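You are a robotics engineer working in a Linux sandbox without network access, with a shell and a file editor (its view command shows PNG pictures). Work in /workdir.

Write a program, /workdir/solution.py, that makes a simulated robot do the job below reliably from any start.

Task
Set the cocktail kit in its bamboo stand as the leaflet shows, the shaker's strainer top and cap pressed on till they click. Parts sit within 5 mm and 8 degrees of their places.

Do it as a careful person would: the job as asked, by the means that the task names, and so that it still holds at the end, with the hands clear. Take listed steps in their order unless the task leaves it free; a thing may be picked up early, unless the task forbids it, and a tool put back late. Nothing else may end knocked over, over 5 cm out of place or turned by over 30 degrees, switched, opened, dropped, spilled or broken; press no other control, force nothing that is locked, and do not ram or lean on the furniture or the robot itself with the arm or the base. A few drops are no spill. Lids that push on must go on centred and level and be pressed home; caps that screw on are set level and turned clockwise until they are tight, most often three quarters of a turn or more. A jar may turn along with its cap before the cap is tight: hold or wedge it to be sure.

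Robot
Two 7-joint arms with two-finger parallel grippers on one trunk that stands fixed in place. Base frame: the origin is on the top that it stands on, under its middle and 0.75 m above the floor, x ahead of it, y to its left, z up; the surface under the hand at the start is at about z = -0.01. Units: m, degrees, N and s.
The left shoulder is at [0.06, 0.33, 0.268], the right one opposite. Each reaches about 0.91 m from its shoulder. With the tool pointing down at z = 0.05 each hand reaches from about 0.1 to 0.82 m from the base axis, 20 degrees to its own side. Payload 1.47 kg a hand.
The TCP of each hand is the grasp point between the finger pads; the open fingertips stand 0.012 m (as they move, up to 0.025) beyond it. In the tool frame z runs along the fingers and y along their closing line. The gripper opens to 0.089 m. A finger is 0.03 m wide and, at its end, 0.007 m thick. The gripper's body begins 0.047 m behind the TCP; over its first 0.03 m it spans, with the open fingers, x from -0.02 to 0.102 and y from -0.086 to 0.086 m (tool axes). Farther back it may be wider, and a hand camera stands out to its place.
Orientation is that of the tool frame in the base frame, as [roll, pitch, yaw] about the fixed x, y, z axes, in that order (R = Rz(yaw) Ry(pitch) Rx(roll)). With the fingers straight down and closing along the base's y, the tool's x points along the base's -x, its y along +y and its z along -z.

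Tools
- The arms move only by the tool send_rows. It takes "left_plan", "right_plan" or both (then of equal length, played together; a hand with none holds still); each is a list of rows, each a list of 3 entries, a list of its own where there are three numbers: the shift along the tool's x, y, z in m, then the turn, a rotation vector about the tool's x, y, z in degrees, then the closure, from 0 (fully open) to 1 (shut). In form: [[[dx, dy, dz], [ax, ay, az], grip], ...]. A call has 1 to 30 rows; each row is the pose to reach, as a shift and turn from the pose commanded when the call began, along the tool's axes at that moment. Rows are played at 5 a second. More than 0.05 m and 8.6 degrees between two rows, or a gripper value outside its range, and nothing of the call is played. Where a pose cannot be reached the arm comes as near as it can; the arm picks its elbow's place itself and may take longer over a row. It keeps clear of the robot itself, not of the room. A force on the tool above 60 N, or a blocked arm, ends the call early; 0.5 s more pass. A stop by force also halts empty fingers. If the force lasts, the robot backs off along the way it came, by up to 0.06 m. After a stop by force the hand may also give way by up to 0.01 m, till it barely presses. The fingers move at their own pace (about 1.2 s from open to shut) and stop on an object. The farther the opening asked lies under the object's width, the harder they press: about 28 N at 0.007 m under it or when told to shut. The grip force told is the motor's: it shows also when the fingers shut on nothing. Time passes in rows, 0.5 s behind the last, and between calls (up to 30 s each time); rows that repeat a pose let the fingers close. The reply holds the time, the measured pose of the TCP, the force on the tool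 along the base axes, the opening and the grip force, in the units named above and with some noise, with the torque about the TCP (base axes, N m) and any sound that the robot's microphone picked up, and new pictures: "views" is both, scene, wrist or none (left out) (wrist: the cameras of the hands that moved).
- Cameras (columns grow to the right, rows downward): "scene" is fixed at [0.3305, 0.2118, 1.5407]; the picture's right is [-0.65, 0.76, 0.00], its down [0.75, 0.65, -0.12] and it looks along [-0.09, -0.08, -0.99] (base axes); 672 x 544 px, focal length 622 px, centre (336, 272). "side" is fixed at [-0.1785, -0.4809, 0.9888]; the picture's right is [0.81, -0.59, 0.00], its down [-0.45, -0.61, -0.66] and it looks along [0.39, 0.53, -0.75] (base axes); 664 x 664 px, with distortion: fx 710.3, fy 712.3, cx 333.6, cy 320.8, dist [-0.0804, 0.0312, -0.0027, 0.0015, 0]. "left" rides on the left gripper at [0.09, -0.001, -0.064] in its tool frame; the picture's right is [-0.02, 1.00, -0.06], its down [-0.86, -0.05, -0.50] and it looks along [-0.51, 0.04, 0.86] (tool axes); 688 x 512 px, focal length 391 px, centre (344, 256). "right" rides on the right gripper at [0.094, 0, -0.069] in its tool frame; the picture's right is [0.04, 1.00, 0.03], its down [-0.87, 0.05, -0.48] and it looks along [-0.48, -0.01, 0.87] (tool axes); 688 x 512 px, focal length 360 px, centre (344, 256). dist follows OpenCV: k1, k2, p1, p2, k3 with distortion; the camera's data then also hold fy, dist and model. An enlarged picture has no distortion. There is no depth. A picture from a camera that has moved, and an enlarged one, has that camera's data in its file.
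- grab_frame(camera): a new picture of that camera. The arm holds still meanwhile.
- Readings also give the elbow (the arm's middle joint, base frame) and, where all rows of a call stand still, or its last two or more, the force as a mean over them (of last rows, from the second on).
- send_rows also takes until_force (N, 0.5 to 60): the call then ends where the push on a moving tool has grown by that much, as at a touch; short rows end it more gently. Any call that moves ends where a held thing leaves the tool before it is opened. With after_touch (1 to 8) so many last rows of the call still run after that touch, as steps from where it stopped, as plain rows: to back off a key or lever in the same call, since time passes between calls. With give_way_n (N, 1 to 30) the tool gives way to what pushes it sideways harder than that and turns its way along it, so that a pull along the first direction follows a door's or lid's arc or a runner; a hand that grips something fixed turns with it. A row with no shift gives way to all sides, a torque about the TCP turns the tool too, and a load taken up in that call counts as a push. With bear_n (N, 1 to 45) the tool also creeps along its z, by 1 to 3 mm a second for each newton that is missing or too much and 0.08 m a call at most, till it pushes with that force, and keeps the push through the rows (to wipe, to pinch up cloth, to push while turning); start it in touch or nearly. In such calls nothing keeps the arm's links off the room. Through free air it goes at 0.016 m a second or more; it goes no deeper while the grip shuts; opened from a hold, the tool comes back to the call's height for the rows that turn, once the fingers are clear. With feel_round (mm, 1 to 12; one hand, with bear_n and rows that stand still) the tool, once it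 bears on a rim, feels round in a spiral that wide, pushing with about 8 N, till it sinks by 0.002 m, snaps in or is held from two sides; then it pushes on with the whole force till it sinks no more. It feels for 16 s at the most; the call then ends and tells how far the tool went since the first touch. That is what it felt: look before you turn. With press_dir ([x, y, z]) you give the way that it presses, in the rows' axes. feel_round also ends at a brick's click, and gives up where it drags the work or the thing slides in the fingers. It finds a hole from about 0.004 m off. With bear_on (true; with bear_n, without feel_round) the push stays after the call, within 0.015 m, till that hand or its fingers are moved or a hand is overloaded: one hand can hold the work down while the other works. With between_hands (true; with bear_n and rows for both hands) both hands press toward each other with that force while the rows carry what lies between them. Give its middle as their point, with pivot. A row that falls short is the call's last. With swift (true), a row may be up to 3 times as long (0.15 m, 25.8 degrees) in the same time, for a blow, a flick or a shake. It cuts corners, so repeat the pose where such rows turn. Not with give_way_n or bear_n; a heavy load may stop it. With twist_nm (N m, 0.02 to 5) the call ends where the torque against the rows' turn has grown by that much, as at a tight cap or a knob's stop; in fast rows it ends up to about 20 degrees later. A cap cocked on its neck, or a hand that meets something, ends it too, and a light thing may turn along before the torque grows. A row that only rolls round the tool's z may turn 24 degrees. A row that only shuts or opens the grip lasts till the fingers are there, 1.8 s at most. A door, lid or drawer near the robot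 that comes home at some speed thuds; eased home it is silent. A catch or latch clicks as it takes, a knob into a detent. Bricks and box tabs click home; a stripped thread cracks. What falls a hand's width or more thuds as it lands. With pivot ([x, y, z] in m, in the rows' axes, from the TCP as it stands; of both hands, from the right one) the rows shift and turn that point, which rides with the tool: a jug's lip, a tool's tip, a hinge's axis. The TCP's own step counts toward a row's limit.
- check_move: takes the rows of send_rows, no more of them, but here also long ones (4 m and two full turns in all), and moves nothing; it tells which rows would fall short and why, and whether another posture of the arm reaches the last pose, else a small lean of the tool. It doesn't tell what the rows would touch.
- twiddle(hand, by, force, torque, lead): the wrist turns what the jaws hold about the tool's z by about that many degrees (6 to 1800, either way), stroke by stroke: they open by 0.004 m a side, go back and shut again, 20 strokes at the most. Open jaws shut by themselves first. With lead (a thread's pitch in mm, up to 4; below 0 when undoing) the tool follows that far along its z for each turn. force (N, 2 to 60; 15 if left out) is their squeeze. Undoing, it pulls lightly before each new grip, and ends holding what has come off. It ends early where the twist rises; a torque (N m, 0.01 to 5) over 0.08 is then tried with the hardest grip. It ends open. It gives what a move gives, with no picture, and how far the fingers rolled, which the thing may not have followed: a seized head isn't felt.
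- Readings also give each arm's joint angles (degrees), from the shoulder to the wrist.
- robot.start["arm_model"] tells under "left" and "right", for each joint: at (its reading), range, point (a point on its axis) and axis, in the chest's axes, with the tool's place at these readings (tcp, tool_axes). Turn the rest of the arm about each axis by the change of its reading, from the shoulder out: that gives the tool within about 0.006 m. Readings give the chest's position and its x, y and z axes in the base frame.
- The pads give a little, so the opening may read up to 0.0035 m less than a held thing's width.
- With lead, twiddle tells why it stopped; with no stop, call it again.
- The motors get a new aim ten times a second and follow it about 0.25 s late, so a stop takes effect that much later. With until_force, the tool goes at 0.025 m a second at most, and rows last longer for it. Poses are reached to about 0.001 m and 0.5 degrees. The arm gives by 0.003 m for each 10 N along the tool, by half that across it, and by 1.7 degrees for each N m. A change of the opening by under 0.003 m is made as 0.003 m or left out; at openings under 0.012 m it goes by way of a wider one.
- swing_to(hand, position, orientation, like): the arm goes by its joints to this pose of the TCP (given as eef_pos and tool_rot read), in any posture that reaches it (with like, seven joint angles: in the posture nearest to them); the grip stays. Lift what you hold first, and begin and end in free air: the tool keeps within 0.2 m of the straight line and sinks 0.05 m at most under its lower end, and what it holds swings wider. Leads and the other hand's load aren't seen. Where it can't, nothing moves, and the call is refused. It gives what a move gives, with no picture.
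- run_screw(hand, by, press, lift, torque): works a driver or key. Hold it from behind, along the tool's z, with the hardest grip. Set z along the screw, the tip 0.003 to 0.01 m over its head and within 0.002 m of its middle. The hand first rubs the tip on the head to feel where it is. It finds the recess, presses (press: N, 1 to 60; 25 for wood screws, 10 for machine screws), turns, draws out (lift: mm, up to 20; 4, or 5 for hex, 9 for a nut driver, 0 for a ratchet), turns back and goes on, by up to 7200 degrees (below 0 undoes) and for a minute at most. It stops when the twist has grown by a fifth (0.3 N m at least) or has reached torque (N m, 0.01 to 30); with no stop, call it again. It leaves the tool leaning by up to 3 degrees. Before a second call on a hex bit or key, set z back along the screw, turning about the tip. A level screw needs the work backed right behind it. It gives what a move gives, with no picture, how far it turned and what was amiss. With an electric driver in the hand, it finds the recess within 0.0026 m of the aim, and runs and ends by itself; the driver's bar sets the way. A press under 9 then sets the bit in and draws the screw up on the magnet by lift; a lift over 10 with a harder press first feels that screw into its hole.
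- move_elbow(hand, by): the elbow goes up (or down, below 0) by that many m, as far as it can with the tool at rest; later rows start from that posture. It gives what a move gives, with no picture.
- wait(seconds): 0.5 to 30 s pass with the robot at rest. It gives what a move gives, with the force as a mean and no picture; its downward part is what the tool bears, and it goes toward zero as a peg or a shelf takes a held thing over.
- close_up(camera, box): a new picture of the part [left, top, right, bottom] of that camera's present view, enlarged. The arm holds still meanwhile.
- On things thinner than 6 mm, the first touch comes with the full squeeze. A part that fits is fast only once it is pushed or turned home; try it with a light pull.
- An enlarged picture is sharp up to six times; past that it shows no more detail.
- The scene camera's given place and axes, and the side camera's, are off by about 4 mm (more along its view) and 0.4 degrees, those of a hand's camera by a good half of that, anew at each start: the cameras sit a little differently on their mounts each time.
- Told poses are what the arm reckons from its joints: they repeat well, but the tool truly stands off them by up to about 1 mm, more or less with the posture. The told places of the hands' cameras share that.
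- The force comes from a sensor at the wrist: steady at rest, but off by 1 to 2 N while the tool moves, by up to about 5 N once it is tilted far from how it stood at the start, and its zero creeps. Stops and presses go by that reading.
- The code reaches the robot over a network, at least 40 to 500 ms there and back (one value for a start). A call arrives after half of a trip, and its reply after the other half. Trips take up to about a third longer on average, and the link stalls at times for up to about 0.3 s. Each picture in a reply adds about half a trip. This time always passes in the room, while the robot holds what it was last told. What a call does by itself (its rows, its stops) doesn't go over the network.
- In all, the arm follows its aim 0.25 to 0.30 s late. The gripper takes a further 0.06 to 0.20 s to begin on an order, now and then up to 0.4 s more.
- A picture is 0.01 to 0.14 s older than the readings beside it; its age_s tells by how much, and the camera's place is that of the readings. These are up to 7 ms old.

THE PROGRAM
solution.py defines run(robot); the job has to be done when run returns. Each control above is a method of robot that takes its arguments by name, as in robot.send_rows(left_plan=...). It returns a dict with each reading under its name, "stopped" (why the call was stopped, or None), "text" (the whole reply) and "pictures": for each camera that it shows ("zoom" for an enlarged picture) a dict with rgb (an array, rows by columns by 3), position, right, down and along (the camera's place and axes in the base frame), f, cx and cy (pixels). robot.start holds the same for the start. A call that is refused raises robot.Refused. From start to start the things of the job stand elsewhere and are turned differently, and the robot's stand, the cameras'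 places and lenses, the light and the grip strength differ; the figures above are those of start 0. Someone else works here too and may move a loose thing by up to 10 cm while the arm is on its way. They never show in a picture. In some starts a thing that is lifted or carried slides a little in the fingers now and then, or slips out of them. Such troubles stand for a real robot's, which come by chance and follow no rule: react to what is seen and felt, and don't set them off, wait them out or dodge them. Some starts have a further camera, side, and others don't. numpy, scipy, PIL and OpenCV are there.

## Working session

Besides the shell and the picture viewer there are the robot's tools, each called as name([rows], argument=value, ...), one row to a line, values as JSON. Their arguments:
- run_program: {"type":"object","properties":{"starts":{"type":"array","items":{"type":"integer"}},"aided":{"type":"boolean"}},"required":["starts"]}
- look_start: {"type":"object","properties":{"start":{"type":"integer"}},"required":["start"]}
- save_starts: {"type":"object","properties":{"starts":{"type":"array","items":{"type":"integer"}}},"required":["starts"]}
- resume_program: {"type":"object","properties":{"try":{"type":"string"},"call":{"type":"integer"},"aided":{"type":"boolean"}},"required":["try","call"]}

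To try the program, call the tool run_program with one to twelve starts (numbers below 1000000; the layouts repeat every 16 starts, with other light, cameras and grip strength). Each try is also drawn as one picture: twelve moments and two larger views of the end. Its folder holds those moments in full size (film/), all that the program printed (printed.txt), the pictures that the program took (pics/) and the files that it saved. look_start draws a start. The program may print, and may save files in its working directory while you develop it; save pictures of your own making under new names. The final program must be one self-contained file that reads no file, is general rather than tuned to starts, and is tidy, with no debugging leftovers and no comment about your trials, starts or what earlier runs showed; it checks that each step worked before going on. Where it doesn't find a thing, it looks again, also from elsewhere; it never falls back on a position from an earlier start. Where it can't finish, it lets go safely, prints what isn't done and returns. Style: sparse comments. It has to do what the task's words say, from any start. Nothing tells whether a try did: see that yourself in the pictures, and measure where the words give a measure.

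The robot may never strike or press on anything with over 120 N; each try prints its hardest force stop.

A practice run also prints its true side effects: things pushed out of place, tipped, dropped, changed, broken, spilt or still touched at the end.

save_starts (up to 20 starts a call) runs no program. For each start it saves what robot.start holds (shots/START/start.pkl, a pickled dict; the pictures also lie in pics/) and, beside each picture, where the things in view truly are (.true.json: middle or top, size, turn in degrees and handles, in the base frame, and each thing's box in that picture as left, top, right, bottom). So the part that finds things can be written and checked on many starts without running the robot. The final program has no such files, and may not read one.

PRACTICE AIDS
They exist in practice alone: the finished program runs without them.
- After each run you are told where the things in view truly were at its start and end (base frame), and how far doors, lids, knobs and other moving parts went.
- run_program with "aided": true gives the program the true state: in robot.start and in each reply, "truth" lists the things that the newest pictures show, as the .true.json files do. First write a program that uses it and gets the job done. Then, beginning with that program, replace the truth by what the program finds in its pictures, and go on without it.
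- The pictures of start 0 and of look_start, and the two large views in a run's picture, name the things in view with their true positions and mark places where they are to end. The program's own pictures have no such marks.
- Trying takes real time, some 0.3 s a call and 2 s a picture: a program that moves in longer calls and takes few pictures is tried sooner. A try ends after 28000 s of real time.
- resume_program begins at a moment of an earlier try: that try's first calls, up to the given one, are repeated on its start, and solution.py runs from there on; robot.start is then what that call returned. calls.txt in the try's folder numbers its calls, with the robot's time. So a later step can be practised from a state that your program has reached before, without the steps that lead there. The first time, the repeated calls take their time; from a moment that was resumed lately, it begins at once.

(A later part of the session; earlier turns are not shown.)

```bash
cd /workdir && cat src/b_kin.py src/c_body.py src/d_view.py
```

```text
# -------------------------------------------------------------- kinematics

class Chain:
    """One arm's kinematics, for many postures at once."""

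    def __init__(self, start, hand):
        model = start["arm_model"][hand]
        chest = pose(start["chest position"], np.array(start["chest axes"]).T)
        self.at = np.radians(model["at"])
        self.low, self.high = np.radians(model["range"]).T
        self.points = apply(chest, model["point"])
        self.axes = unit(np.array(model["axis"]) @ chest[:3, :3].T)
        self.tool = read_pose(start, hand)
        self.skew = np.array([np.cross(np.eye(3), axis) for axis in self.axes])
        self.skew2 = self.skew @ self.skew

    def links(self, q):
        """How each link has moved since the model's posture: (n, 7, 4, 4)."""
        angle = (np.atleast_2d(q) - self.at)[:, :, None, None]
        moves = np.zeros(angle.shape[:2] + (4, 4))
        rotation = np.eye(3) + np.sin(angle) * self.skew + (1 - np.cos(angle)) * self.skew2
        moves[..., :3, :3] = rotation
        moves[..., :3, 3] = self.points - (rotation @ self.points[:, :, None])[..., 0]
        moves[..., 3, 3] = 1
        for j in range(1, 7):
            moves[:, j] = moves[:, j - 1] @ moves[:, j]
        return moves

    def forward(self, q):
        return self.links(q)[:, 6] @ self.tool

    def jacobian(self, q):
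        moves = self.links(q)
        tool = moves[:, 6] @ self.tool
        axes = (moves[..., :3, :3] @ self.axes[:, :, None])[..., 0]
        points = (moves[..., :3, :3] @ self.points[:, :, None])[..., 0] + moves[..., :3, 3]
        columns = np.concatenate([np.cross(axes, tool[:, None, :3, 3] - points), 0.3 * axes], 2)
        return tool, columns.transpose(0, 2, 1)

    def solve(self, goals, seeds, rounds=30, margin=2 * DEG):
        """Postures near the seeds that reach the goals, and which of them do."""
        q = np.array(np.atleast_2d(seeds), float)
        goals = np.broadcast_to(goals, (len(q), 4, 4))
        done = np.zeros(len(q), bool)
        live = np.arange(len(q))
        for _ in range(rounds):
            tool, jacobian = self.jacobian(q[live])
            rest = goals[live, :3, :3] @ tool[:, :3, :3].transpose(0, 2, 1)
            sine = 0.5 * (rest[:, [2, 0, 1], [1, 2, 0]] - rest[:, [1, 2, 0], [2, 0, 1]])
            angle = np.arctan2(np.linalg.norm(sine, axis=1), 0.5 * (np.trace(rest, axis1=1, axis2=2) - 1))
            error = np.hstack([goals[live, :3, 3] - tool[:, :3, 3], 0.3 * unit(sine) * angle[:, None]])
            size = np.linalg.norm(error, axis=1)
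            busy = size > 2e-4
            done[live[~busy]] = True
            live, jacobian, error, size = live[busy], jacobian[busy], error[busy], size[busy]
            if not len(live):
                break
            across = jacobian.transpose(0, 2, 1)
            damping = (2e-5 + 0.03 * size ** 2)[:, None, None] * np.eye(6)
            step = (across @ np.linalg.solve(jacobian @ across + damping, error[..., None]))[..., 0]
            step /= np.maximum(1, np.abs(step).max(1, keepdims=True) / 0.6)
            q[live] = np.clip(q[live] + step, self.low + margin, self.high - margin)
        return q, done


def read_pose(reply, hand):
    rotation = Rotation.from_euler("xyz", reply[hand + "_tool_rot"], degrees=True)
    return pose(reply[hand + "_eef_pos"], rotation.as_matrix())


# -------------------------------------------------------- collision shapes

def beads(a, b, radius, spacing=1.0):
    """Balls (x, y, z, radius) that fill a capsule."""
    count = math.ceil(norm(np.subtract(b, a)) / (radius * spacing)) + 1
    return np.column_stack([np.linspace(a, b, count), np.full(count, radius)])


# Link, ends and radius of the right arm's capsules, with all joints at zero.
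LIMBS = (
    (0, (0, 0, 0.04), (0, 0, 0.268), 0.05),
    (1, (0, 0.03, 0.268), (0, 0.068, 0.268), 0.055),
    (1, (0, 0.068, 0.31), (0, 0.062, 0.38), 0.054),
    (1, (0, 0.025, 0.41), (0, 0, 0.45), 0.054),
    (2, (0, 0, 0.49), (0.0525, 0, 0.561), 0.052),
    (3, (0.0525, -0.058, 0.561), (-0.005, -0.055, 0.655), 0.052),
    (3, (-0.025, -0.01, 0.675), (-0.025, 0, 0.76), 0.048),
    (4, (-0.025, -0.03, 0.79), (-0.025, -0.055, 0.85), 0.037),
    (4, (-0.025, -0.05, 0.9), (-0.025, -0.05, 0.9), 0.043),
    (5, (-0.025, 0, 0.9036), (-0.101, 0, 0.88), 0.05),
    (5, (-0.101, 0, 0.92), (-0.101, 0, 0.99), 0.042),
)
MAST = np.vstack([
    beads((0, 0, 0.1), (-0.15, 0, 0.7), 0.03),
    beads((0, 0, 0.015), (0, 0, 0.045), 0.052),
    beads((-0.08, 0, 0.095), (0.04, 0, 0.095), 0.032),
    beads((-0.12, -0.03, 0.8), (-0.12, 0.03, 0.8), 0.075),
])
PALM = np.vstack([
    beads((0.005, -0.022, -0.069), (0.005, 0.022, -0.069), 0.028),
    beads((0.003, -0.02, -0.098), (0.003, 0.02, -0.098), 0.034),
    beads((0, -0.012, -0.13), (0, 0.012, -0.13), 0.039),
    beads((-0.042, 0, -0.108), (-0.042, 0, -0.088), 0.02),
    beads((0.045, 0, -0.112), (0.075, 0, -0.089), 0.012),
])
OPEN = 0.0888
NO_BALLS = np.zeros((0, 4))


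def fingertip(width):
    """How far the fingertips stand beyond the TCP at this opening."""
    return math.sqrt(0.055 ** 2 - (width / 2 - 0.0089) ** 2) - 0.030


def fingers(width):
    y, z = width / 2, fingertip(width)
    finger = np.vstack([
        beads((-0.0115, y + 0.0037, z - 0.004), (0.0115, y + 0.0037, z - 0.004), 0.004, 2),
        beads((-0.0105, y + 0.005, z - 0.013), (0.0105, y + 0.005, z - 0.013), 0.0053, 2),
        beads((-0.0095, y + 0.006, z - 0.023), (0.0095, y + 0.006, z - 0.023), 0.0062, 2),
        beads((-0.008, y + 0.0075, z - 0.034), (0.008, y + 0.0075, z - 0.034), 0.008, 2),
        [(0, y + 0.014, z - 0.046, 0.014), (0, y + 0.027, z - 0.06, 0.014),
         (0, y / 2 + 0.045, z / 2 - 0.078, 0.015)],
    ])
    return np.vstack([finger, finger * (1, -1, 1, 1)])


def place_balls(T, balls):
    """The balls moved by one pose or by a stack of poses."""
    centres = balls[:, :3] @ np.swapaxes(T[..., :3, :3], -1, -2) + T[..., None, :3, 3]
    return np.concatenate([centres, np.broadcast_to(balls[:, 3:], centres.shape[:-1] + (1,))], -1)


def ball_gap(a, b):
    """Least distance between two sets of balls, for each posture."""
    square = ((a[..., :3] ** 2).sum(-1)[..., :, None] + (b[..., :3] ** 2).sum(-1)[..., None, :]
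              - 2 * a[..., :3] @ np.swapaxes(b[..., :3], -1, -2))
    return (np.sqrt(np.maximum(square, 0)) - a[..., :, None, 3] - b[..., None, :, 3]).min((-1, -2))


def box(low, high):
    return pose((np.add(low, high)) / 2), np.subtract(high, low) / 2, 0.0


def drum(radius, bottom, top):
    return pose((0, 0, (bottom + top) / 2)), vec(0, 0, (top - bottom) / 2), radius


def place_solids(T, solids, scale=1.0):
    return [(T @ pose(P[:3, 3] * scale, P[:3, :3]), half * scale, radius * scale)
            for P, half, radius in solids]


class Room:
    """The table top with boxes and cylinders on it."""

    def __init__(self, floor, solids):
        self.floor = floor
        self.solids = [(inverse(P), half, radius) for P, half, radius in solids]

    def solid_distance(self, points, reach=0.13):
        flat = points.reshape(-1, 3)
        least = np.full(len(flat), reach)
        for back, half, radius in self.solids:
            out = np.abs(flat @ back[:3, :3].T + back[:3, 3]) - half
            near = np.flatnonzero((out[:, 0] < reach + radius) & (out[:, 1] < reach + radius) & (out[:, 2] < reach))
            out = out[near]
            side = np.hypot(*np.maximum(out[:, :2], 0).T) + np.minimum(out[:, :2].max(1), 0) - radius
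            distance = (np.hypot(np.maximum(side, 0), np.maximum(out[:, 2], 0))
                        + np.minimum(np.maximum(side, out[:, 2]), 0))
            least[near] = np.minimum(least[near], distance)
        return least.reshape(points.shape[:-1])

    def clearance(self, balls):
        distance = np.minimum(self.solid_distance(balls[..., :3]), balls[..., 2] - self.floor)
        return (distance - balls[..., 3]).min(-1)


class Arm(Chain):
    """An arm with its shape, its camera and its present state."""

    def __init__(self, start, hand):
        super().__init__(start, hand)
        self.hand = hand
        self.base = self.points[0] * (1, 1, 0)
        self.mount = inverse(self.tool) @ camera_pose(start["pictures"][hand])
        mirror = (1, -1 if hand == "left" else 1, 1)
        zero = self.links(np.zeros(7))[0]
        groups = [(link, place_balls(inverse(zero[link]) @ pose(self.base), beads(a, b, r) * (*mirror, 1)))
                  for link, a, b, r in LIMBS]
        self.limbs = np.vstack([balls for _, balls in groups])
        self.link_of = np.concatenate([[link] * len(balls) for link, balls in groups])
        self.column = self.limbs[self.link_of == 0]
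        self.palm = np.vstack([PALM, (*apply(self.mount, (0, 0, -0.013)), 0.02)])
        self.q, self.pose, self.aim = self.at, self.tool, self.tool
        self.width = self.opening = OPEN
        self.force = np.zeros(3)
        self.load = NO_BALLS

    def hand_balls(self, widths=None):
        return np.vstack([self.palm] + [fingers(w) for w in widths or [self.width]])

    def shape(self, q, widths=None):
        """Balls of the links and of the hand, and the tool's pose, for each posture."""
        moves = self.links(q)
        own = moves[:, self.link_of]
        centres = (own[..., :3, :3] @ self.limbs[:, :3, None])[..., 0] + own[..., :3, 3]
        limbs = np.concatenate([centres, np.broadcast_to(self.limbs[:, 3:], centres.shape[:2] + (1,))], 2)
        tool = moves[:, 6] @ self.tool
        return limbs, place_balls(tool, self.hand_balls(widths)), tool

    def balls(self, q=None):
        limbs, hand, _ = self.shape(self.q if q is None else q)
        return np.concatenate([limbs, hand], 1).reshape(-1, 4)

    def bulk(self, q=None, load=None):
        """Balls of the arm and its load, over all the postures."""
        carried = place_balls(self.forward(self.q if q is None else q), self.load if load is None else load)
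        return np.vstack([self.balls(q), carried.reshape(-1, 4)])

    def gaps(self, q, room, others, widths=None, load=None):
        """Clearances for each posture: hand to room, load to room, links to room, all to the robot."""
        limbs, hand, tool = self.shape(q, widths)
        load = self.load if load is None else load
        carried = place_balls(tool, load)
        link = self.link_of
        far = np.concatenate([hand, carried], 1)
        moving = np.concatenate([limbs[:, link > 0], far], 1)
        robot = np.minimum.reduce([
            ball_gap(moving, np.vstack([MAST, others])),
            ball_gap(far, limbs[:, link < 4]),
            ball_gap(hand[:, len(self.palm) - 1:len(self.palm)], limbs[:, link == 4]),
            ball_gap(limbs[:, link > 3], limbs[:, link < 2]),
        ])
        return np.column_stack([
            room.clearance(hand), room.clearance(carried) if len(load) else np.ones(len(tool)),
            room.clearance(limbs[:, link > 0]), robot])

    def slack(self, q):
        """How far each posture is from the nearest joint stop."""
        return np.minimum(q - self.low, self.high - q).min(-1)


# ------------------------------------------------------------------- paths

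JOINT_WEIGHT = vec(1.0, 1.0, 0.8, 0.8, 0.5, 0.5, 0.3)
JOINT_SLACK = 13 * DEG
TRAVEL_GAPS = vec(0.03, 0.03, 0.035, 0.03)
WORK_GAPS = vec(0.001, -1.0, 0.018, 0.014)
RANDOM = np.random.default_rng(0)


def joint_distance(a, b):
    return np.linalg.norm((a - b) * JOINT_WEIGHT, axis=-1)


def seed_postures(arm, goals):
    """One random posture for each goal, most of them elbow-up and facing it."""
    count = len(goals)
    wrist = goals[:, :3, 3] - 0.25 * goals[:, :3, 2] - arm.base
    q = RANDOM.uniform(vec(-70, -50, -70, 50, -120, 10, -160), vec(70, 50, 70, 140, 120, 130, 160), (count, 7)) * DEG
    q[:, 0] += np.arctan2(wrist[:, 1], wrist[:, 0]) * arm.axes[0, 2]
    flipped = RANDOM.uniform(size=count) < 0.2
    q[flipped, 4:6] = wrap(q[flipped, 4:6] * (1, -1) + (math.pi, 0))
    return np.clip(q, arm.low + JOINT_SLACK, arm.high - JOINT_SLACK)


def follow(arm, tracks, room, others, widths=None, load=None, tries=6, start=None, entry=TRAVEL_GAPS):
    """Postures that carry the tool along tracks of equally many poses.

    Gives (cost, track number, postures), the best first.
    """
    tracks = np.asarray(tracks)
    if start is None:
        index = np.repeat(np.arange(len(tracks)), tries)
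        seeds = seed_postures(arm, tracks[index, 0])
        seeds[::tries] = arm.q
        q, ok = arm.solve(tracks[index, 0], seeds, 40, JOINT_SLACK + 8 * DEG)
    else:
        index = np.arange(len(tracks))
        q, ok = arm.solve(tracks[:, 0], np.tile(start, (len(tracks), 1)))
    slack = JOINT_SLACK if start is None else JOINT_SLACK / 2
    index, path = index[ok], q[ok, None]
    for k in range(1, tracks.shape[1]):
        if not len(index):
            return []
        q, ok = arm.solve(tracks[index, k], path[:, -1], 10)
        ok &= (arm.slack(q) > slack) & (np.abs(q - path[:, -1]).max(1) < 28 * DEG)
        index, path = index[ok], np.concatenate([path, q[:, None]], 1)[ok]
    cost = np.zeros(len(index))
    for k in reversed(range(tracks.shape[1])):
        if not len(index):
            return []
        q = path[:, k]
        gaps = np.vstack([arm.gaps(q[i:i + 64], room, others, widths, load) for i in range(0, len(q), 64)])
        agility = np.linalg.svd(arm.jacobian(q)[1], compute_uv=False)[:, -1]
        strain = (np.maximum(0.05 - gaps[:, 2:], 0).sum(1) * 50 + np.maximum(0.1 - agility, 0) * 30
                  + np.maximum(30 * DEG - arm.slack(q), 0) * 3 + np.maximum(np.abs(q[:, 1]) - 65 * DEG, 0))
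        ok = (gaps > (entry if k == 0 and start is None else WORK_GAPS)).all(1) & (agility > 0.03)
        index, path, cost = index[ok], path[ok], np.maximum(cost, strain)[ok]
    cost += 0.35 * joint_distance(path[:, 0], arm.q)
    return [(cost[i], index[i], path[i]) for i in np.argsort(cost)]


def find_path(arm, goal, room, others):
    """Postures to swing through on the way to the goal, or None."""
    ends = np.array([arm.q, goal])
    at_ends = np.minimum(arm.gaps(ends, room, others) - 0.004, TRAVEL_GAPS)

    def clear(q):
        ease = 0.06 * joint_distance(q[:, None], ends)[:, :, None]
        need = np.minimum((at_ends + ease).min(1), TRAVEL_GAPS)
        return (arm.gaps(q, room, others) > need).all(1)

    def advance(a, b):
        steps = np.linspace(a, b, math.ceil(joint_distance(a, b) / 0.05) + 2)[1:]
        reached = a
        for i in range(0, len(steps), 10):
            ok = clear(steps[i:i + 10])
            if not ok.all():
                return steps[i + ok.argmin() - 2] if i + ok.argmin() > 1 else a
            reached = steps[i:i + 10][-1]
        return reached

    def joined(a, b):
        return np.allclose(advance(a, b), b)

    def branch(tree, i):
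        return [] if i is None else branch(tree, tree[i][1]) + [tree[i][0]]

    def grow(tree, target):
        i = int(joint_distance(np.array([q for q, _ in tree]), target).argmin())
        tree.append((advance(tree[i][0], target), i))
        return tree[-1][0]

    if joined(*ends):
        return [goal]
    low, high = arm.low + JOINT_SLACK, arm.high - JOINT_SLACK
    share = RANDOM.uniform(0, 1, (300, 1))
    spread = RANDOM.normal(size=(300, 7)) * RANDOM.uniform(0.1, 0.7, (300, 1))
    vias = np.clip(ends[0] + share * (ends[1] - ends[0]) + spread, low, high)
    vias = vias[clear(vias)]
    for via in vias[np.argsort(joint_distance(vias[:, None], ends).sum(1))][:80]:
        if joined(ends[0], via) and joined(goal, via):
            return [via, goal]
    trees = [[(ends[0], None)], [(ends[1], None)]]
    for k in range(700):
        target = np.clip(ends[RANDOM.integers(2)] + RANDOM.normal(size=7) * RANDOM.uniform(0.2, 1.4), low, high)
        tip = grow(trees[k % 2], target)
        if np.allclose(grow(trees[1 - k % 2], tip), tip):
            nodes = branch(trees[0], -1) + branch(trees[1], -1)[::-1]
            path, i = [], 0
            while i < len(nodes) - 1:
                i = next(j for j in range(len(nodes) - 1, i, -1) if j == i + 1 or joined(nodes[i], nodes[j]))
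                path.append(nodes[i])
            return path
    return None


def short_swings(arm, a, b):
    """Splits a swing till the tool keeps near the straight line in each piece."""
    way = arm.forward(np.linspace(a, b, 13))[:, :3, 3]
    bulge = np.linalg.norm(way - np.linspace(way[0], way[-1], 13), axis=1).max()
    if bulge < 0.13 and way[:, 2].min() > min(way[0, 2], way[-1, 2]) - 0.03 and np.abs(b - a).max() < 170 * DEG:
        return [b]
    middle = (a + b) / 2
    return short_swings(arm, a, middle) + short_swings(arm, middle, b)


# ---------------------------------------------------------------- pictures

def camera_pose(picture):
    u, _, vt = np.linalg.svd(np.column_stack([picture["right"], picture["down"], picture["along"]]))
    return pose(picture["position"], u @ vt)


class View:
    """A picture without lens distortion, with its camera."""

    def __init__(self, camera, picture, fix=np.eye(4), screens=NO_BALLS):
        self.camera = camera
        self.told = camera_pose(picture)
        self.pose = self.told @ fix
        self.f, self.centre = float(picture["f"]), vec(picture["cx"], picture["cy"]) - 0.5
        self.rgb = np.ascontiguousarray(picture["rgb"], np.uint8)
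        if picture.get("dist") is not None:
            wanted = np.array([[self.f, 0, self.centre[0]], [0, self.f, self.centre[1]], [0, 0, 1]])
            lens = wanted.copy()
            lens[1, 1] = picture.get("fy", self.f)
            self.rgb = cv2.undistort(self.rgb, lens, np.array(picture["dist"], float), None, wanted)
        self.size = vec(*self.rgb.shape[1::-1])
        self.screens = screens

    @property
    def eye(self):
        return self.pose[:3, 3]

    def project(self, points, camera=None):
        camera = self.pose if camera is None else camera
        local = (np.asarray(points) - camera[:3, 3]) @ camera[:3, :3]
        return self.centre + self.f * local[..., :2] / np.maximum(local[..., 2:], 1e-4)

    def rays(self, pixels):
        flat = (np.asarray(pixels, float) - self.centre) / self.f
        return unit(flat @ self.pose[:3, :2].T + self.pose[:3, 2])

    def on_level(self, pixels, z):
        rays = self.rays(pixels)
        return self.eye + rays * (z - self.eye[2]) / np.minimum(rays[..., 2:], -1e-3)

    def inside(self, pixels, border=2):
        return ((pixels >= border) & (pixels <= self.size - 1 - border)).all(-1)

    def pixel_size(self, point):
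        return max((point - self.eye) @ self.pose[:3, 2], 0.02) / self.f

    def shows(self, points):
        return self.inside(self.project(points), 3) & ~screened(self.eye, points, self.screens)

    def slopes(self, blur):
        """Colour gradients in x and y, in units of the picture's grain."""
        cache = self.__dict__.setdefault("cache", {})
        if blur not in cache:
            tones = np.sqrt(self.rgb.astype(np.float32) + 8) @ OPPONENT.T
            tones = np.dstack([cv2.GaussianBlur(tones[..., k], (0, 0), blur * (1.4 if k else 1)) for k in range(3)])
            gx, gy = (cv2.Scharr(tones, cv2.CV_32F, dx, 1 - dx) / 32 for dx in (1, 0))
            grain = np.percentile(np.hypot(gx, gy)[::3, ::3], 40, axis=(0, 1)) + 0.012 / blur
            cache[blur] = gx / grain.astype(np.float32), gy / grain.astype(np.float32)
        return cache[blur]


OPPONENT = np.array([(0.58, 0.58, 0.58), (0.7, 0, -0.7), (0.41, -0.82, 0.41)], np.float32)


def screened(eye, points, balls):
    """Which points the balls hide from the eye."""
    centres = balls[:, :3] - eye
    apart = np.linalg.norm(centres, axis=1) > balls[:, 3] + 0.012
    centres, radii = centres[apart], balls[apart, 3] + 1.5 * MM
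    offsets = points - eye
    depth = unit(offsets) @ centres.T
    before = (depth > 0) & (depth < np.linalg.norm(offsets, axis=-1)[..., None] + radii)
    return (before & ((centres ** 2).sum(1) - depth ** 2 < radii ** 2)).any(-1)


def sample(image, pixels):
    pixels = np.asarray(pixels, np.float32)
    return cv2.remap(image, pixels[..., 0], pixels[..., 1], cv2.INTER_LINEAR, borderMode=cv2.BORDER_CONSTANT)
```

```bash
cd /workdir && cat src/e_shapes.py src/f_fit.py
```

```text
# ------------------------------------------------------------------ shapes
# Sizes are in mm, for a kit of scale 1. A part's origin is the middle of its
# foot, with z up and its face toward -y as it sits in the stand.

MM = 1e-3


def circle(radius, x=0.0, y=0.0, count=40):
    angle = np.arange(count) * 2 * math.pi / count
    return np.column_stack([x + radius * np.cos(angle), y + radius * np.sin(angle)])


def oblong(x, y, width, height):
    return vec(x, y) + np.array([(-1, -1), (1, -1), (1, 1), (-1, 1)]) * (width / 2, height / 2)


def along_outline(corners, spacing, closed=True):
    """Points on a polygon and the tangents there."""
    corners = np.array(corners, float)
    points, tangents = [], []
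    for a, b in zip(corners if closed else corners[:-1], np.roll(corners, -1, 0)):
        count = max(1, round(norm(b - a) / spacing))
        points += [a + (b - a) * (k + 0.5) / count for k in range(count)]
        tangents += [unit(b - a)] * count
    return np.array(points) * MM, np.array(tangents)


class Lathe:
    """The visible edges of a turned shape: its silhouette and its sharp rings."""

    def __init__(self, profile, rings, spacing=4):
        self.radii, self.heights = (np.array(profile, float) * MM).T
        self.samples, self.slopes = along_outline(profile, spacing, closed=False)
        runs = unit(np.diff([(0, profile[0][1])] + profile + [(0, profile[-1][1])], axis=0))
        bends = {ring: (runs[k], runs[k + 1]) for k, ring in enumerate(profile)}
        bends.update({ring: (vec(1, 0), vec(-1, 0)) for ring in rings})
        points, faces = [], []
        for (radius, z), sides in bends.items():
            out = np.pad(circle(1, count=max(12, round(7 * radius / spacing))), ((0, 0), (0, 1)))
            points.append((out * radius + EZ * z) * MM)
            faces.append([out * dz - EZ * dr for dr, dz in sides])
        self.rings, self.faces = np.vstack(points), np.concatenate(faces, 1)

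    def edges(self, eye):
        (r, z), (dr, dz) = self.samples.T, self.slopes.T
        cosine = (r + dr * (eye[2] - z) / np.maximum(dz, 1e-6)) / max(math.hypot(*eye[:2]), 1e-6)
        seen = np.flatnonzero(np.abs(cosine) < 1)
        seen = np.tile(seen[::2] if math.hypot(*eye[:2]) < 0.35 * abs(eye[2]) else seen, 2)
        angle = azimuth(eye) + np.arccos(cosine[seen]) * np.repeat((1, -1), len(seen) // 2)
        out = np.column_stack([np.cos(angle), np.sin(angle), 0 * angle])
        outline = out * r[seen, None] + EZ * z[seen, None]
        normals = out * dz[seen, None] - EZ * dr[seen, None]
        rings = self.rings[(self.faces * (eye - self.rings)).sum(2).prod(0) <= 0]
        points = np.vstack([outline, rings])
        tangents = unit(np.vstack([np.cross(normals, eye - outline), np.cross(EZ, rings)]))
        way = points[:, None] + unit(eye - points)[:, None] * np.geomspace(1.5 * MM, 0.12, 14)[:, None]
        wall = np.interp(way[..., 2], self.heights, self.radii, 0, 0)
        shown = (np.hypot(way[..., 0], way[..., 1]) > wall - 0.15 * MM).all(1)
        return points[shown], tangents[shown]


class Plate:
    """The visible edges of a flat shape; outlines run counter-clockwise round the material."""

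    def __init__(self, outlines, faces, axes=np.eye(3), spacing=5, closed=True, origin=(0, 0, 0)):
        pieces = [along_outline(outline, spacing, closed) for outline in outlines]
        self.points, self.tangents = (np.vstack(each) @ axes[:2] for each in zip(*pieces))
        self.points += np.array(origin) * MM
        self.normal, self.faces = axes[2], np.array(faces) * MM

    def edges(self, eye):
        far, near = self.faces[[0, -1]] if eye @ self.normal > self.faces.mean() else self.faces[[-1, 0]]
        facing = (np.cross(self.tangents, self.normal) * unit(eye - self.points)).sum(1)
        wall = facing * abs(far - near) > 0.5 * MM
        return (np.vstack([self.points + near * self.normal, self.points[wall] + far * self.normal]),
                np.vstack([self.tangents, self.tangents[wall]]))


class Stretched:
    """A piece under a linear map."""

    def __init__(self, piece, matrix, origin):
        self.piece, self.matrix, self.origin = piece, matrix, vec(*origin) * MM

    def edges(self, eye):
        points, tangents = self.piece.edges(np.linalg.solve(self.matrix, eye - self.origin))
        return points @ self.matrix.T + self.origin, unit(tangents @ self.matrix.T)


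class Shape:
    """A thing's edges for the cameras and its solids for the planner."""

    def __init__(self, name, pieces, solids):
        self.name, self.pieces = name, pieces
        self.solids = place_solids(np.eye(4), solids, MM)
        signs = np.array(list(itertools.product((-1, 1), repeat=3)))
        self.corners = np.vstack([apply(P, signs * (half + (r, r, 0))) for P, half, r in self.solids])
        self.middle = (self.corners.min(0) + self.corners.max(0)) / 2
        self.length = self.corners[:, 2].max()

    def edges(self, eye):
        return [np.vstack(each) for each in zip(*(piece.edges(eye) for piece in self.pieces))]


FACE_ON = np.array([EX, EZ, -EY])
STAND_TOP = 48 * MM

STAND = Shape("stand", [
    Plate([oblong(0, 0, 280, 112)], [48], spacing=8),
    Plate([circle(26.3, -95, 0), circle(17.8, -22, -25.5, 32), circle(13.25, -22, 30, 28), circle(4.2, 30, 30, 16),
           oblong(95, 30, 16.5, 3.7), oblong(72, -28, 39.5, 3.5)], [48], spacing=3),
], [box((-140, -56, 0), (140, 56, 48))])

TIN = Shape("shaker tin", [
    Lathe([(22.5, 0), (23.5, 1), (29.6, 105)], [(23.5, 1), (29.6, 105), (28.6, 105)]),
], [drum(26.5, 0, 52), drum(29.6, 52, 105)])

TOP = Shape("strainer top", [
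    Lathe([(31.5, 0), (31, 10), (29.7, 17), (27.3, 23), (23.3, 29), (16.3, 34.5), (16, 51), (15.5, 52)],
          [(31.5, 0), (16.3, 34.5), (15.5, 52)], 3),
], [drum(32, 0, 20), drum(28, 20, 29), drum(22, 29, 35), drum(16.3, 35, 52)])

CAP = Shape("shaker cap", [
    Lathe([(18.15, 0), (18.15, 3.5), (17.6, 4.5), (17.6, 22.7), (16.4, 24)], [(18.15, 0), (16.4, 24)], 3),
], [drum(19, 0, 24)])

JIGGER = Shape("jigger", [
    Lathe([(16.9, 0), (7.8, 35), (7.8, 40), (20.9, 88)], [(16.9, 0), (20.9, 88), (19.9, 88)], 3),
], [drum(17, 0, 18), drum(14, 18, 62), drum(17.5, 62, 75), drum(21, 75, 88)])

MUDDLER = Shape("muddler", [
    Lathe([(10.3, 0), (12.3, 2), (12.3, 39.5), (9.5, 42.7), (9.5, 156), (14.3, 170), (14.3, 177), (11.3, 180)],
          [(12.3, 2), (9.5, 42.7), (11.3, 180)]),
], [drum(12.3, 0, 42), drum(9.5, 42, 158), drum(14.3, 158, 180)])

SPOON = Shape("bar spoon", [
    Lathe([(2.5, 0), (3.45, 1), (3.45, 42), (2.55, 50), (2.55, 151), (1.8, 174)], [(3.2, 0.5)]),
    Stretched(Lathe([(1, 0), (4, 0.5), (7, 1.6), (9.5, 3.2), (11.4, 5)], [(11.4, 5)], 2),
              FACE_ON.T * (1, 1.68, 1), (0, 4.4, 193)),
], [drum(3.5, 0, 50), drum(2.6, 50, 173), box((-11.4, -1, 173), (11.4, 4.5, 212))])

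STRAINER = Shape("cocktail strainer", [
    Plate([[(-7.5, 92), (-7.5, 4), (-5, 0), (5, 0), (7.5, 4), (7.5, 92)]
           + [(34 * math.sin(a), 124 - 34 * math.cos(a)) for a in np.linspace(0.36, 2 * math.pi - 0.36, 40)]],
          [-1.25, 1.25], FACE_ON, 4),
    Plate([oblong(x, 124, 3.6, 36 - abs(x) * 2 / 3)[::-1] for x in (-18, -9, 0, 9, 18)], [-1.25, 1.25], FACE_ON, 9),
], [box((-7.5, -1.25, 0), (7.5, 1.25, 92)), (pose((0, -5, 124), FACE_ON.T), vec(0, 0, 6.5), 34.5)])

OPENER = Shape("bottle opener", [
    Plate([[(-15, 0), (15, 0), (19, 5), (19, 165), (15, 170), (-15, 170), (-19, 165), (-19, 5)],
           circle(10.6, 0, 24, 20)[::-1], oblong(0, 148, 26, 18)[::-1]], [-1.25, 1.25], FACE_ON, 4),
], [box((-19, -1.25, 0), (19, 1.25, 170))])

REST = Shape("tool rest", [
    Plate([oblong(0, y, 250, 8) for y in (-40, 40)], [14], spacing=8),
], [box((-125, -45, 0), (125, 45, 4))]
    + [box((-125, y - 4.5, 0), (125, y + 4.5, 14.5)) for y in (-40, 40)]
    + [box((x - 2, y - 4, 0), (x + 2, y + 4, 23)) for x in (-120, -94, -60, -47) for y in (-40, 40)])

BOARD = pose((0, -96.5, 0), turn(EX * 60 * DEG))
LEAFLET = Shape("leaflet", [
    Plate([oblong(0, 155.5, 422, 303), oblong(127, 51, 138, 54)], [0], BOARD[:3, :3].T, 12, origin=BOARD[:3, 3]),
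    Plate([[(-202, v), (202, v)] for v in (100, 188, 276)] + [[(u, 100), (u, 276)] for u in (-101, 0, 101)],
          [0], BOARD[:3, :3].T, 25, closed=False, origin=BOARD[:3, 3]),
], [(BOARD @ pose((0, 154, -2)), vec(211, 154, 4), 0.0), box((-211, -97, 0), (211, 97, 8)),
    box((-130, -20, 0), (130, 80, 120)), box((-130, 15, 0), (130, 55, 200))])


class Thing:
    """A shape at a pose, at a scale."""

    def __init__(self, shape, T, scale):
        self.shape, self.pose, self.scale = shape, T, scale

    def at(self, T):
        return Thing(self.shape, T, self.scale)

    def point(self, local):
        return apply(self.pose, np.asarray(local) * self.scale)

    @property
    def middle(self):
        return self.point(self.shape.middle)

    def corners(self, margin=0.0):
        corners = self.point(self.shape.corners)
        return (corners[:, None] + margin * np.vstack([np.eye(3), -np.eye(3)])).reshape(-1, 3)

    def solids(self):
        return place_solids(self.pose, self.shape.solids, self.scale)

    def edges(self, eye):
        points, tangents = self.shape.edges(apply(inverse(self.pose), eye) / self.scale)
        return self.point(points), tangents @ self.pose[:3, :3].T


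# ----------------------------------------------------------- edge fitting

PEAKS = 5


class Edges:
    """The picture's edges next to a thing's outline; offsets are in metres at the thing."""

    def __init__(self, thing, view, reach, room=None):
        points, tangents = thing.edges(view.eye)
        shown = view.shows(points)
        if room is not None and shown.any():
            way = points[:, None] + unit(view.eye - points)[:, None] * np.geomspace(0.003, 0.25, 30)[:, None]
            shown &= room.solid_distance(way, 0.01).min(1) > 0
        self.share = shown.mean()
        points, tangents = points[shown], tangents[shown]
        self.points = points
        if len(points) < 8:
            self.share = 0.0
            return
        R = view.pose[:3, :3]
        pixels = view.project(points)
        run = unit(view.project(points + tangents * 1e-4) - pixels)
        across = run[:, ::-1] * (1, -1)
        flat = (pixels - view.centre) / view.f
        self.normals = np.column_stack([across, -(across * flat).sum(1)]) @ R.T
        size = (points - view.eye) @ R[:, 2] / view.f
        self.pixel = float(np.median(size))
        self.noise = np.hypot(0.45 * size, 0.14 * MM)
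        blur = 0.7 if self.pixel > 0.55 * MM else 1.0 if self.pixel > 0.22 * MM else 1.5
        step = 0.7 * blur
        count = min(math.ceil(reach / self.pixel / step) + 4, 150)
        offsets = np.arange(-count, count + 1) * step
        grid = pixels[:, None] + across[:, None] * offsets[:, None]
        stretch = np.clip(0.55 * MM / self.pixel, 0.8, 3.0)
        gx, gy = (sum(sample(g, grid + run[:, None] * k * stretch) for k in range(-2, 3)) / 5
                  for g in view.slopes(blur))
        power, side = (((gx * d[:, None, :1] + gy * d[:, None, 1:]) ** 2).sum(2) for d in (across, run))
        height = np.sqrt(power)
        left, mid, right = height[:, :-2], height[:, 1:-1], height[:, 2:]
        sharp = np.maximum(power - 3 * side, 0)[:, 1:-1]
        rival = ndimage.maximum_filter1d(height, 11, axis=1)[:, 1:-1]
        strength = sharp ** 1.5 / (sharp ** 1.5 + 30) * ((mid > left) & (mid >= right))
        strength *= np.minimum(1, 2 * mid / (rival + 1e-6)) ** 2
        best = np.argsort(-strength * (1 - 0.2 * np.abs(offsets[1:-1]) / offsets[-1]), axis=1)[:, :PEAKS]
        left, mid, right, self.strength = (np.take_along_axis(a, best, 1) for a in (left, mid, right, strength))
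        shift = np.clip(0.5 * (right - left) / np.maximum(2 * mid - left - right, 1e-6), -0.5, 0.5)
        self.offsets = (offsets[1:-1][best] + shift * step) * size[:, None]


def freedom(shift=(), twist=(), scale=0.0):
    """Columns of (shift, turn, growth): the ways a fit may go, each one standard deviation long."""
    columns = [(*v, 0, 0, 0, 0) for v in shift] + [(0, 0, 0, *w, 0) for w in twist]
    return np.array(columns + ([(0,) * 6 + (scale,)] if scale else []), float).T


def on_table(shift, yaw=0.0, lift=0.0, lean=0.0, scale=0.0):
    return freedom([v for v in (EX * shift, EY * shift, EZ * lift) if v.any()],
                   [w for w in (EZ * yaw, EX * lean, EY * lean) if w.any()], scale)


def moved(thing, change, pivot):
    rotation, growth = turn(change[3:6]), math.exp(change[6])
    position = pivot + change[:3] + growth * rotation @ (thing.pose[:3, 3] - pivot)
    return Thing(thing.shape, pose(position, rotation @ thing.pose[:3, :3]), thing.scale * growth)


class Fit:
    """A thing moved onto the edges that the views show.

    scores tells for each view that shows it what share of the outline lies on an edge.
    """

    def __init__(self, guess, views, ways, pivot=None, starts=24, room=None):
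        self.thing, self.scores, self.score, self.share = guess, {}, 0.0, 0.0
        self.pivot = guess.middle if pivot is None else pivot
        self.information = np.zeros((7, 7))
        self.steps = np.zeros(ways.shape[1])
        arms = guess.corners() - self.pivot
        swing = ways[:3].T + np.cross(ways[3:6].T, arms[:, None]) + ways[6][:, None] * arms[:, None]
        spread = np.linalg.norm(swing, axis=2).max()
        for reach, width, count in ((2.6 * spread, spread / 2, starts), (spread / 2, spread / 8, 1), (0, 0, 1)):
            found = [(view, Edges(self.thing, view, reach + MM, room)) for view in views if view is not None]
            found = [(view, edges) for view, edges in found if edges.share > 0.12]
            if not found:
                self.scores, self.score = {}, 0.0
                return
            self.climb(found, ways, width, count)
            self.thing = moved(guess, ways @ self.steps, self.pivot)

    def climb(self, found, ways, width, count):
        points, normals, offsets, strength, noise = (
            np.concatenate([getattr(edges, name) for _, edges in found])
            for name in ("points", "normals", "offsets", "strength", "noise"))
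        arms = points - self.pivot - (ways @ self.steps)[:3]
        slope = np.column_stack([normals, np.cross(arms, normals), (arms * normals).sum(1)])
        jacobian = slope @ ways
        size = jacobian.shape[1]
        products = (jacobian[:, :, None] * jacobian[:, None]).reshape(len(points), -1)
        offsets = offsets + (jacobian @ self.steps)[:, None]

        def match(steps, sigma):
            miss = (offsets - (steps @ jacobian.T)[..., None]) / sigma[:, None]
            likeness = strength / (1 + 0.2 * miss * miss) ** 2
            nearest = likeness.argmax(2)
            return likeness.max(2), offsets[np.arange(len(points)), nearest]

        def merit(steps, sigma):
            return match(steps, sigma)[0].mean(1) - 0.002 * (steps ** 2).sum(1)

        steps = self.steps[None]
        if count > 1:
            trials = RANDOM.normal(size=(10 * count, size))
            steps = np.vstack([steps, trials[np.argsort(-merit(trials, np.hypot(noise, 0.6 * width)))[:count - 1]]])
        for k in range(11 if width else 4):
            sigma = np.hypot(noise, width * 0.7 ** k)
            likeness, targets = match(steps, sigma)
            weights = 0.15 * likeness / sigma ** 2
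            normal = (weights @ products).reshape(-1, size, size) + np.eye(size)
            steps = np.linalg.solve(normal, ((weights * targets) @ jacobian)[..., None])[..., 0]
        best = merit(steps, sigma).argmax()
        self.steps = steps[best]
        self.information = slope.T @ (slope * weights[best][:, None])
        likeness = match(self.steps[None], 1.6 * noise)[0][0]
        parts = np.split(likeness, np.cumsum([len(edges.points) for _, edges in found])[:-1])
        self.scores = {view: float(part.mean()) for (view, _), part in zip(found, parts)}
        self.score = float(likeness.mean())
        self.share = max(edges.share for _, edges in found)


def calibrate(stand, views):
    """The stand's true pose and scale and each camera's mounting error, from views of the stand."""
    sightings = []
    for view in views:
        wide = 1 if view.camera in HANDS else 2.5
        fit = Fit(stand, [view], on_table(wide * 0.004, 1.5 * DEG, wide * 0.006, 0.5 * DEG))
        fit = Fit(fit.thing, [view], on_table(0.002, 0.5 * DEG, 0.004, 0.7 * DEG), starts=1)
        if fit.score > 0.55 and fit.share > 0.4:
            spread = np.linalg.inv(fit.information[:6, :6] + np.eye(6))
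            if view.camera in HANDS:
                sway = np.vstack([np.cross(np.eye(3), fit.pivot - view.eye).T, np.eye(3)]) * 0.05 * DEG
                spread += sway @ sway.T + np.diag([0.3 * MM] * 3 + [0] * 3) ** 2
            sightings.append((view, fit.thing, np.linalg.inv(np.linalg.cholesky(spread))))
    cameras = sorted({view.camera for view, _, _ in sightings})
    sigmas = [0.02, 0.02, 0.02, 0.1, 0.1]
    for camera in cameras:
        sigmas += [0.002] * 3 + [0.2 * DEG] * 3 if camera in HANDS else [0.004, 0.004, 0.007] + [0.35 * DEG] * 3

    def unpack(steps):
        x = steps * sigmas
        T = upright(stand.pose[:3, 3] + x[:3], azimuth(stand.pose[:3, 0]) + x[3])
        return (Thing(STAND, T, stand.scale * (1 + x[4])),
                {camera: pose(e[:3], turn(e[3:])) for camera, e in zip(cameras, x[5:].reshape(-1, 6))})

    def misses(steps):
        true, fixes = unpack(steps)
        result = [steps]
        for view, seen, whiten in sightings:
            relative = inverse(view.told @ fixes[view.camera]) @ true.pose
            relative[:3, 3] *= seen.scale / true.scale
            due = seen.at(view.pose @ relative)
            result.append(whiten @ (*(due.middle - seen.middle), *turn_of(due.pose[:3, :3] @ seen.pose[:3, :3].T)))
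        return np.concatenate(result)

    solution = least_squares(misses, np.zeros(len(sigmas)), loss="soft_l1", f_scale=2.0)
    note("calibration", len(sightings), "of", len(views), "rms", np.sqrt((solution.fun ** 2).mean()))  #DEV
    return unpack(solution.x)
```

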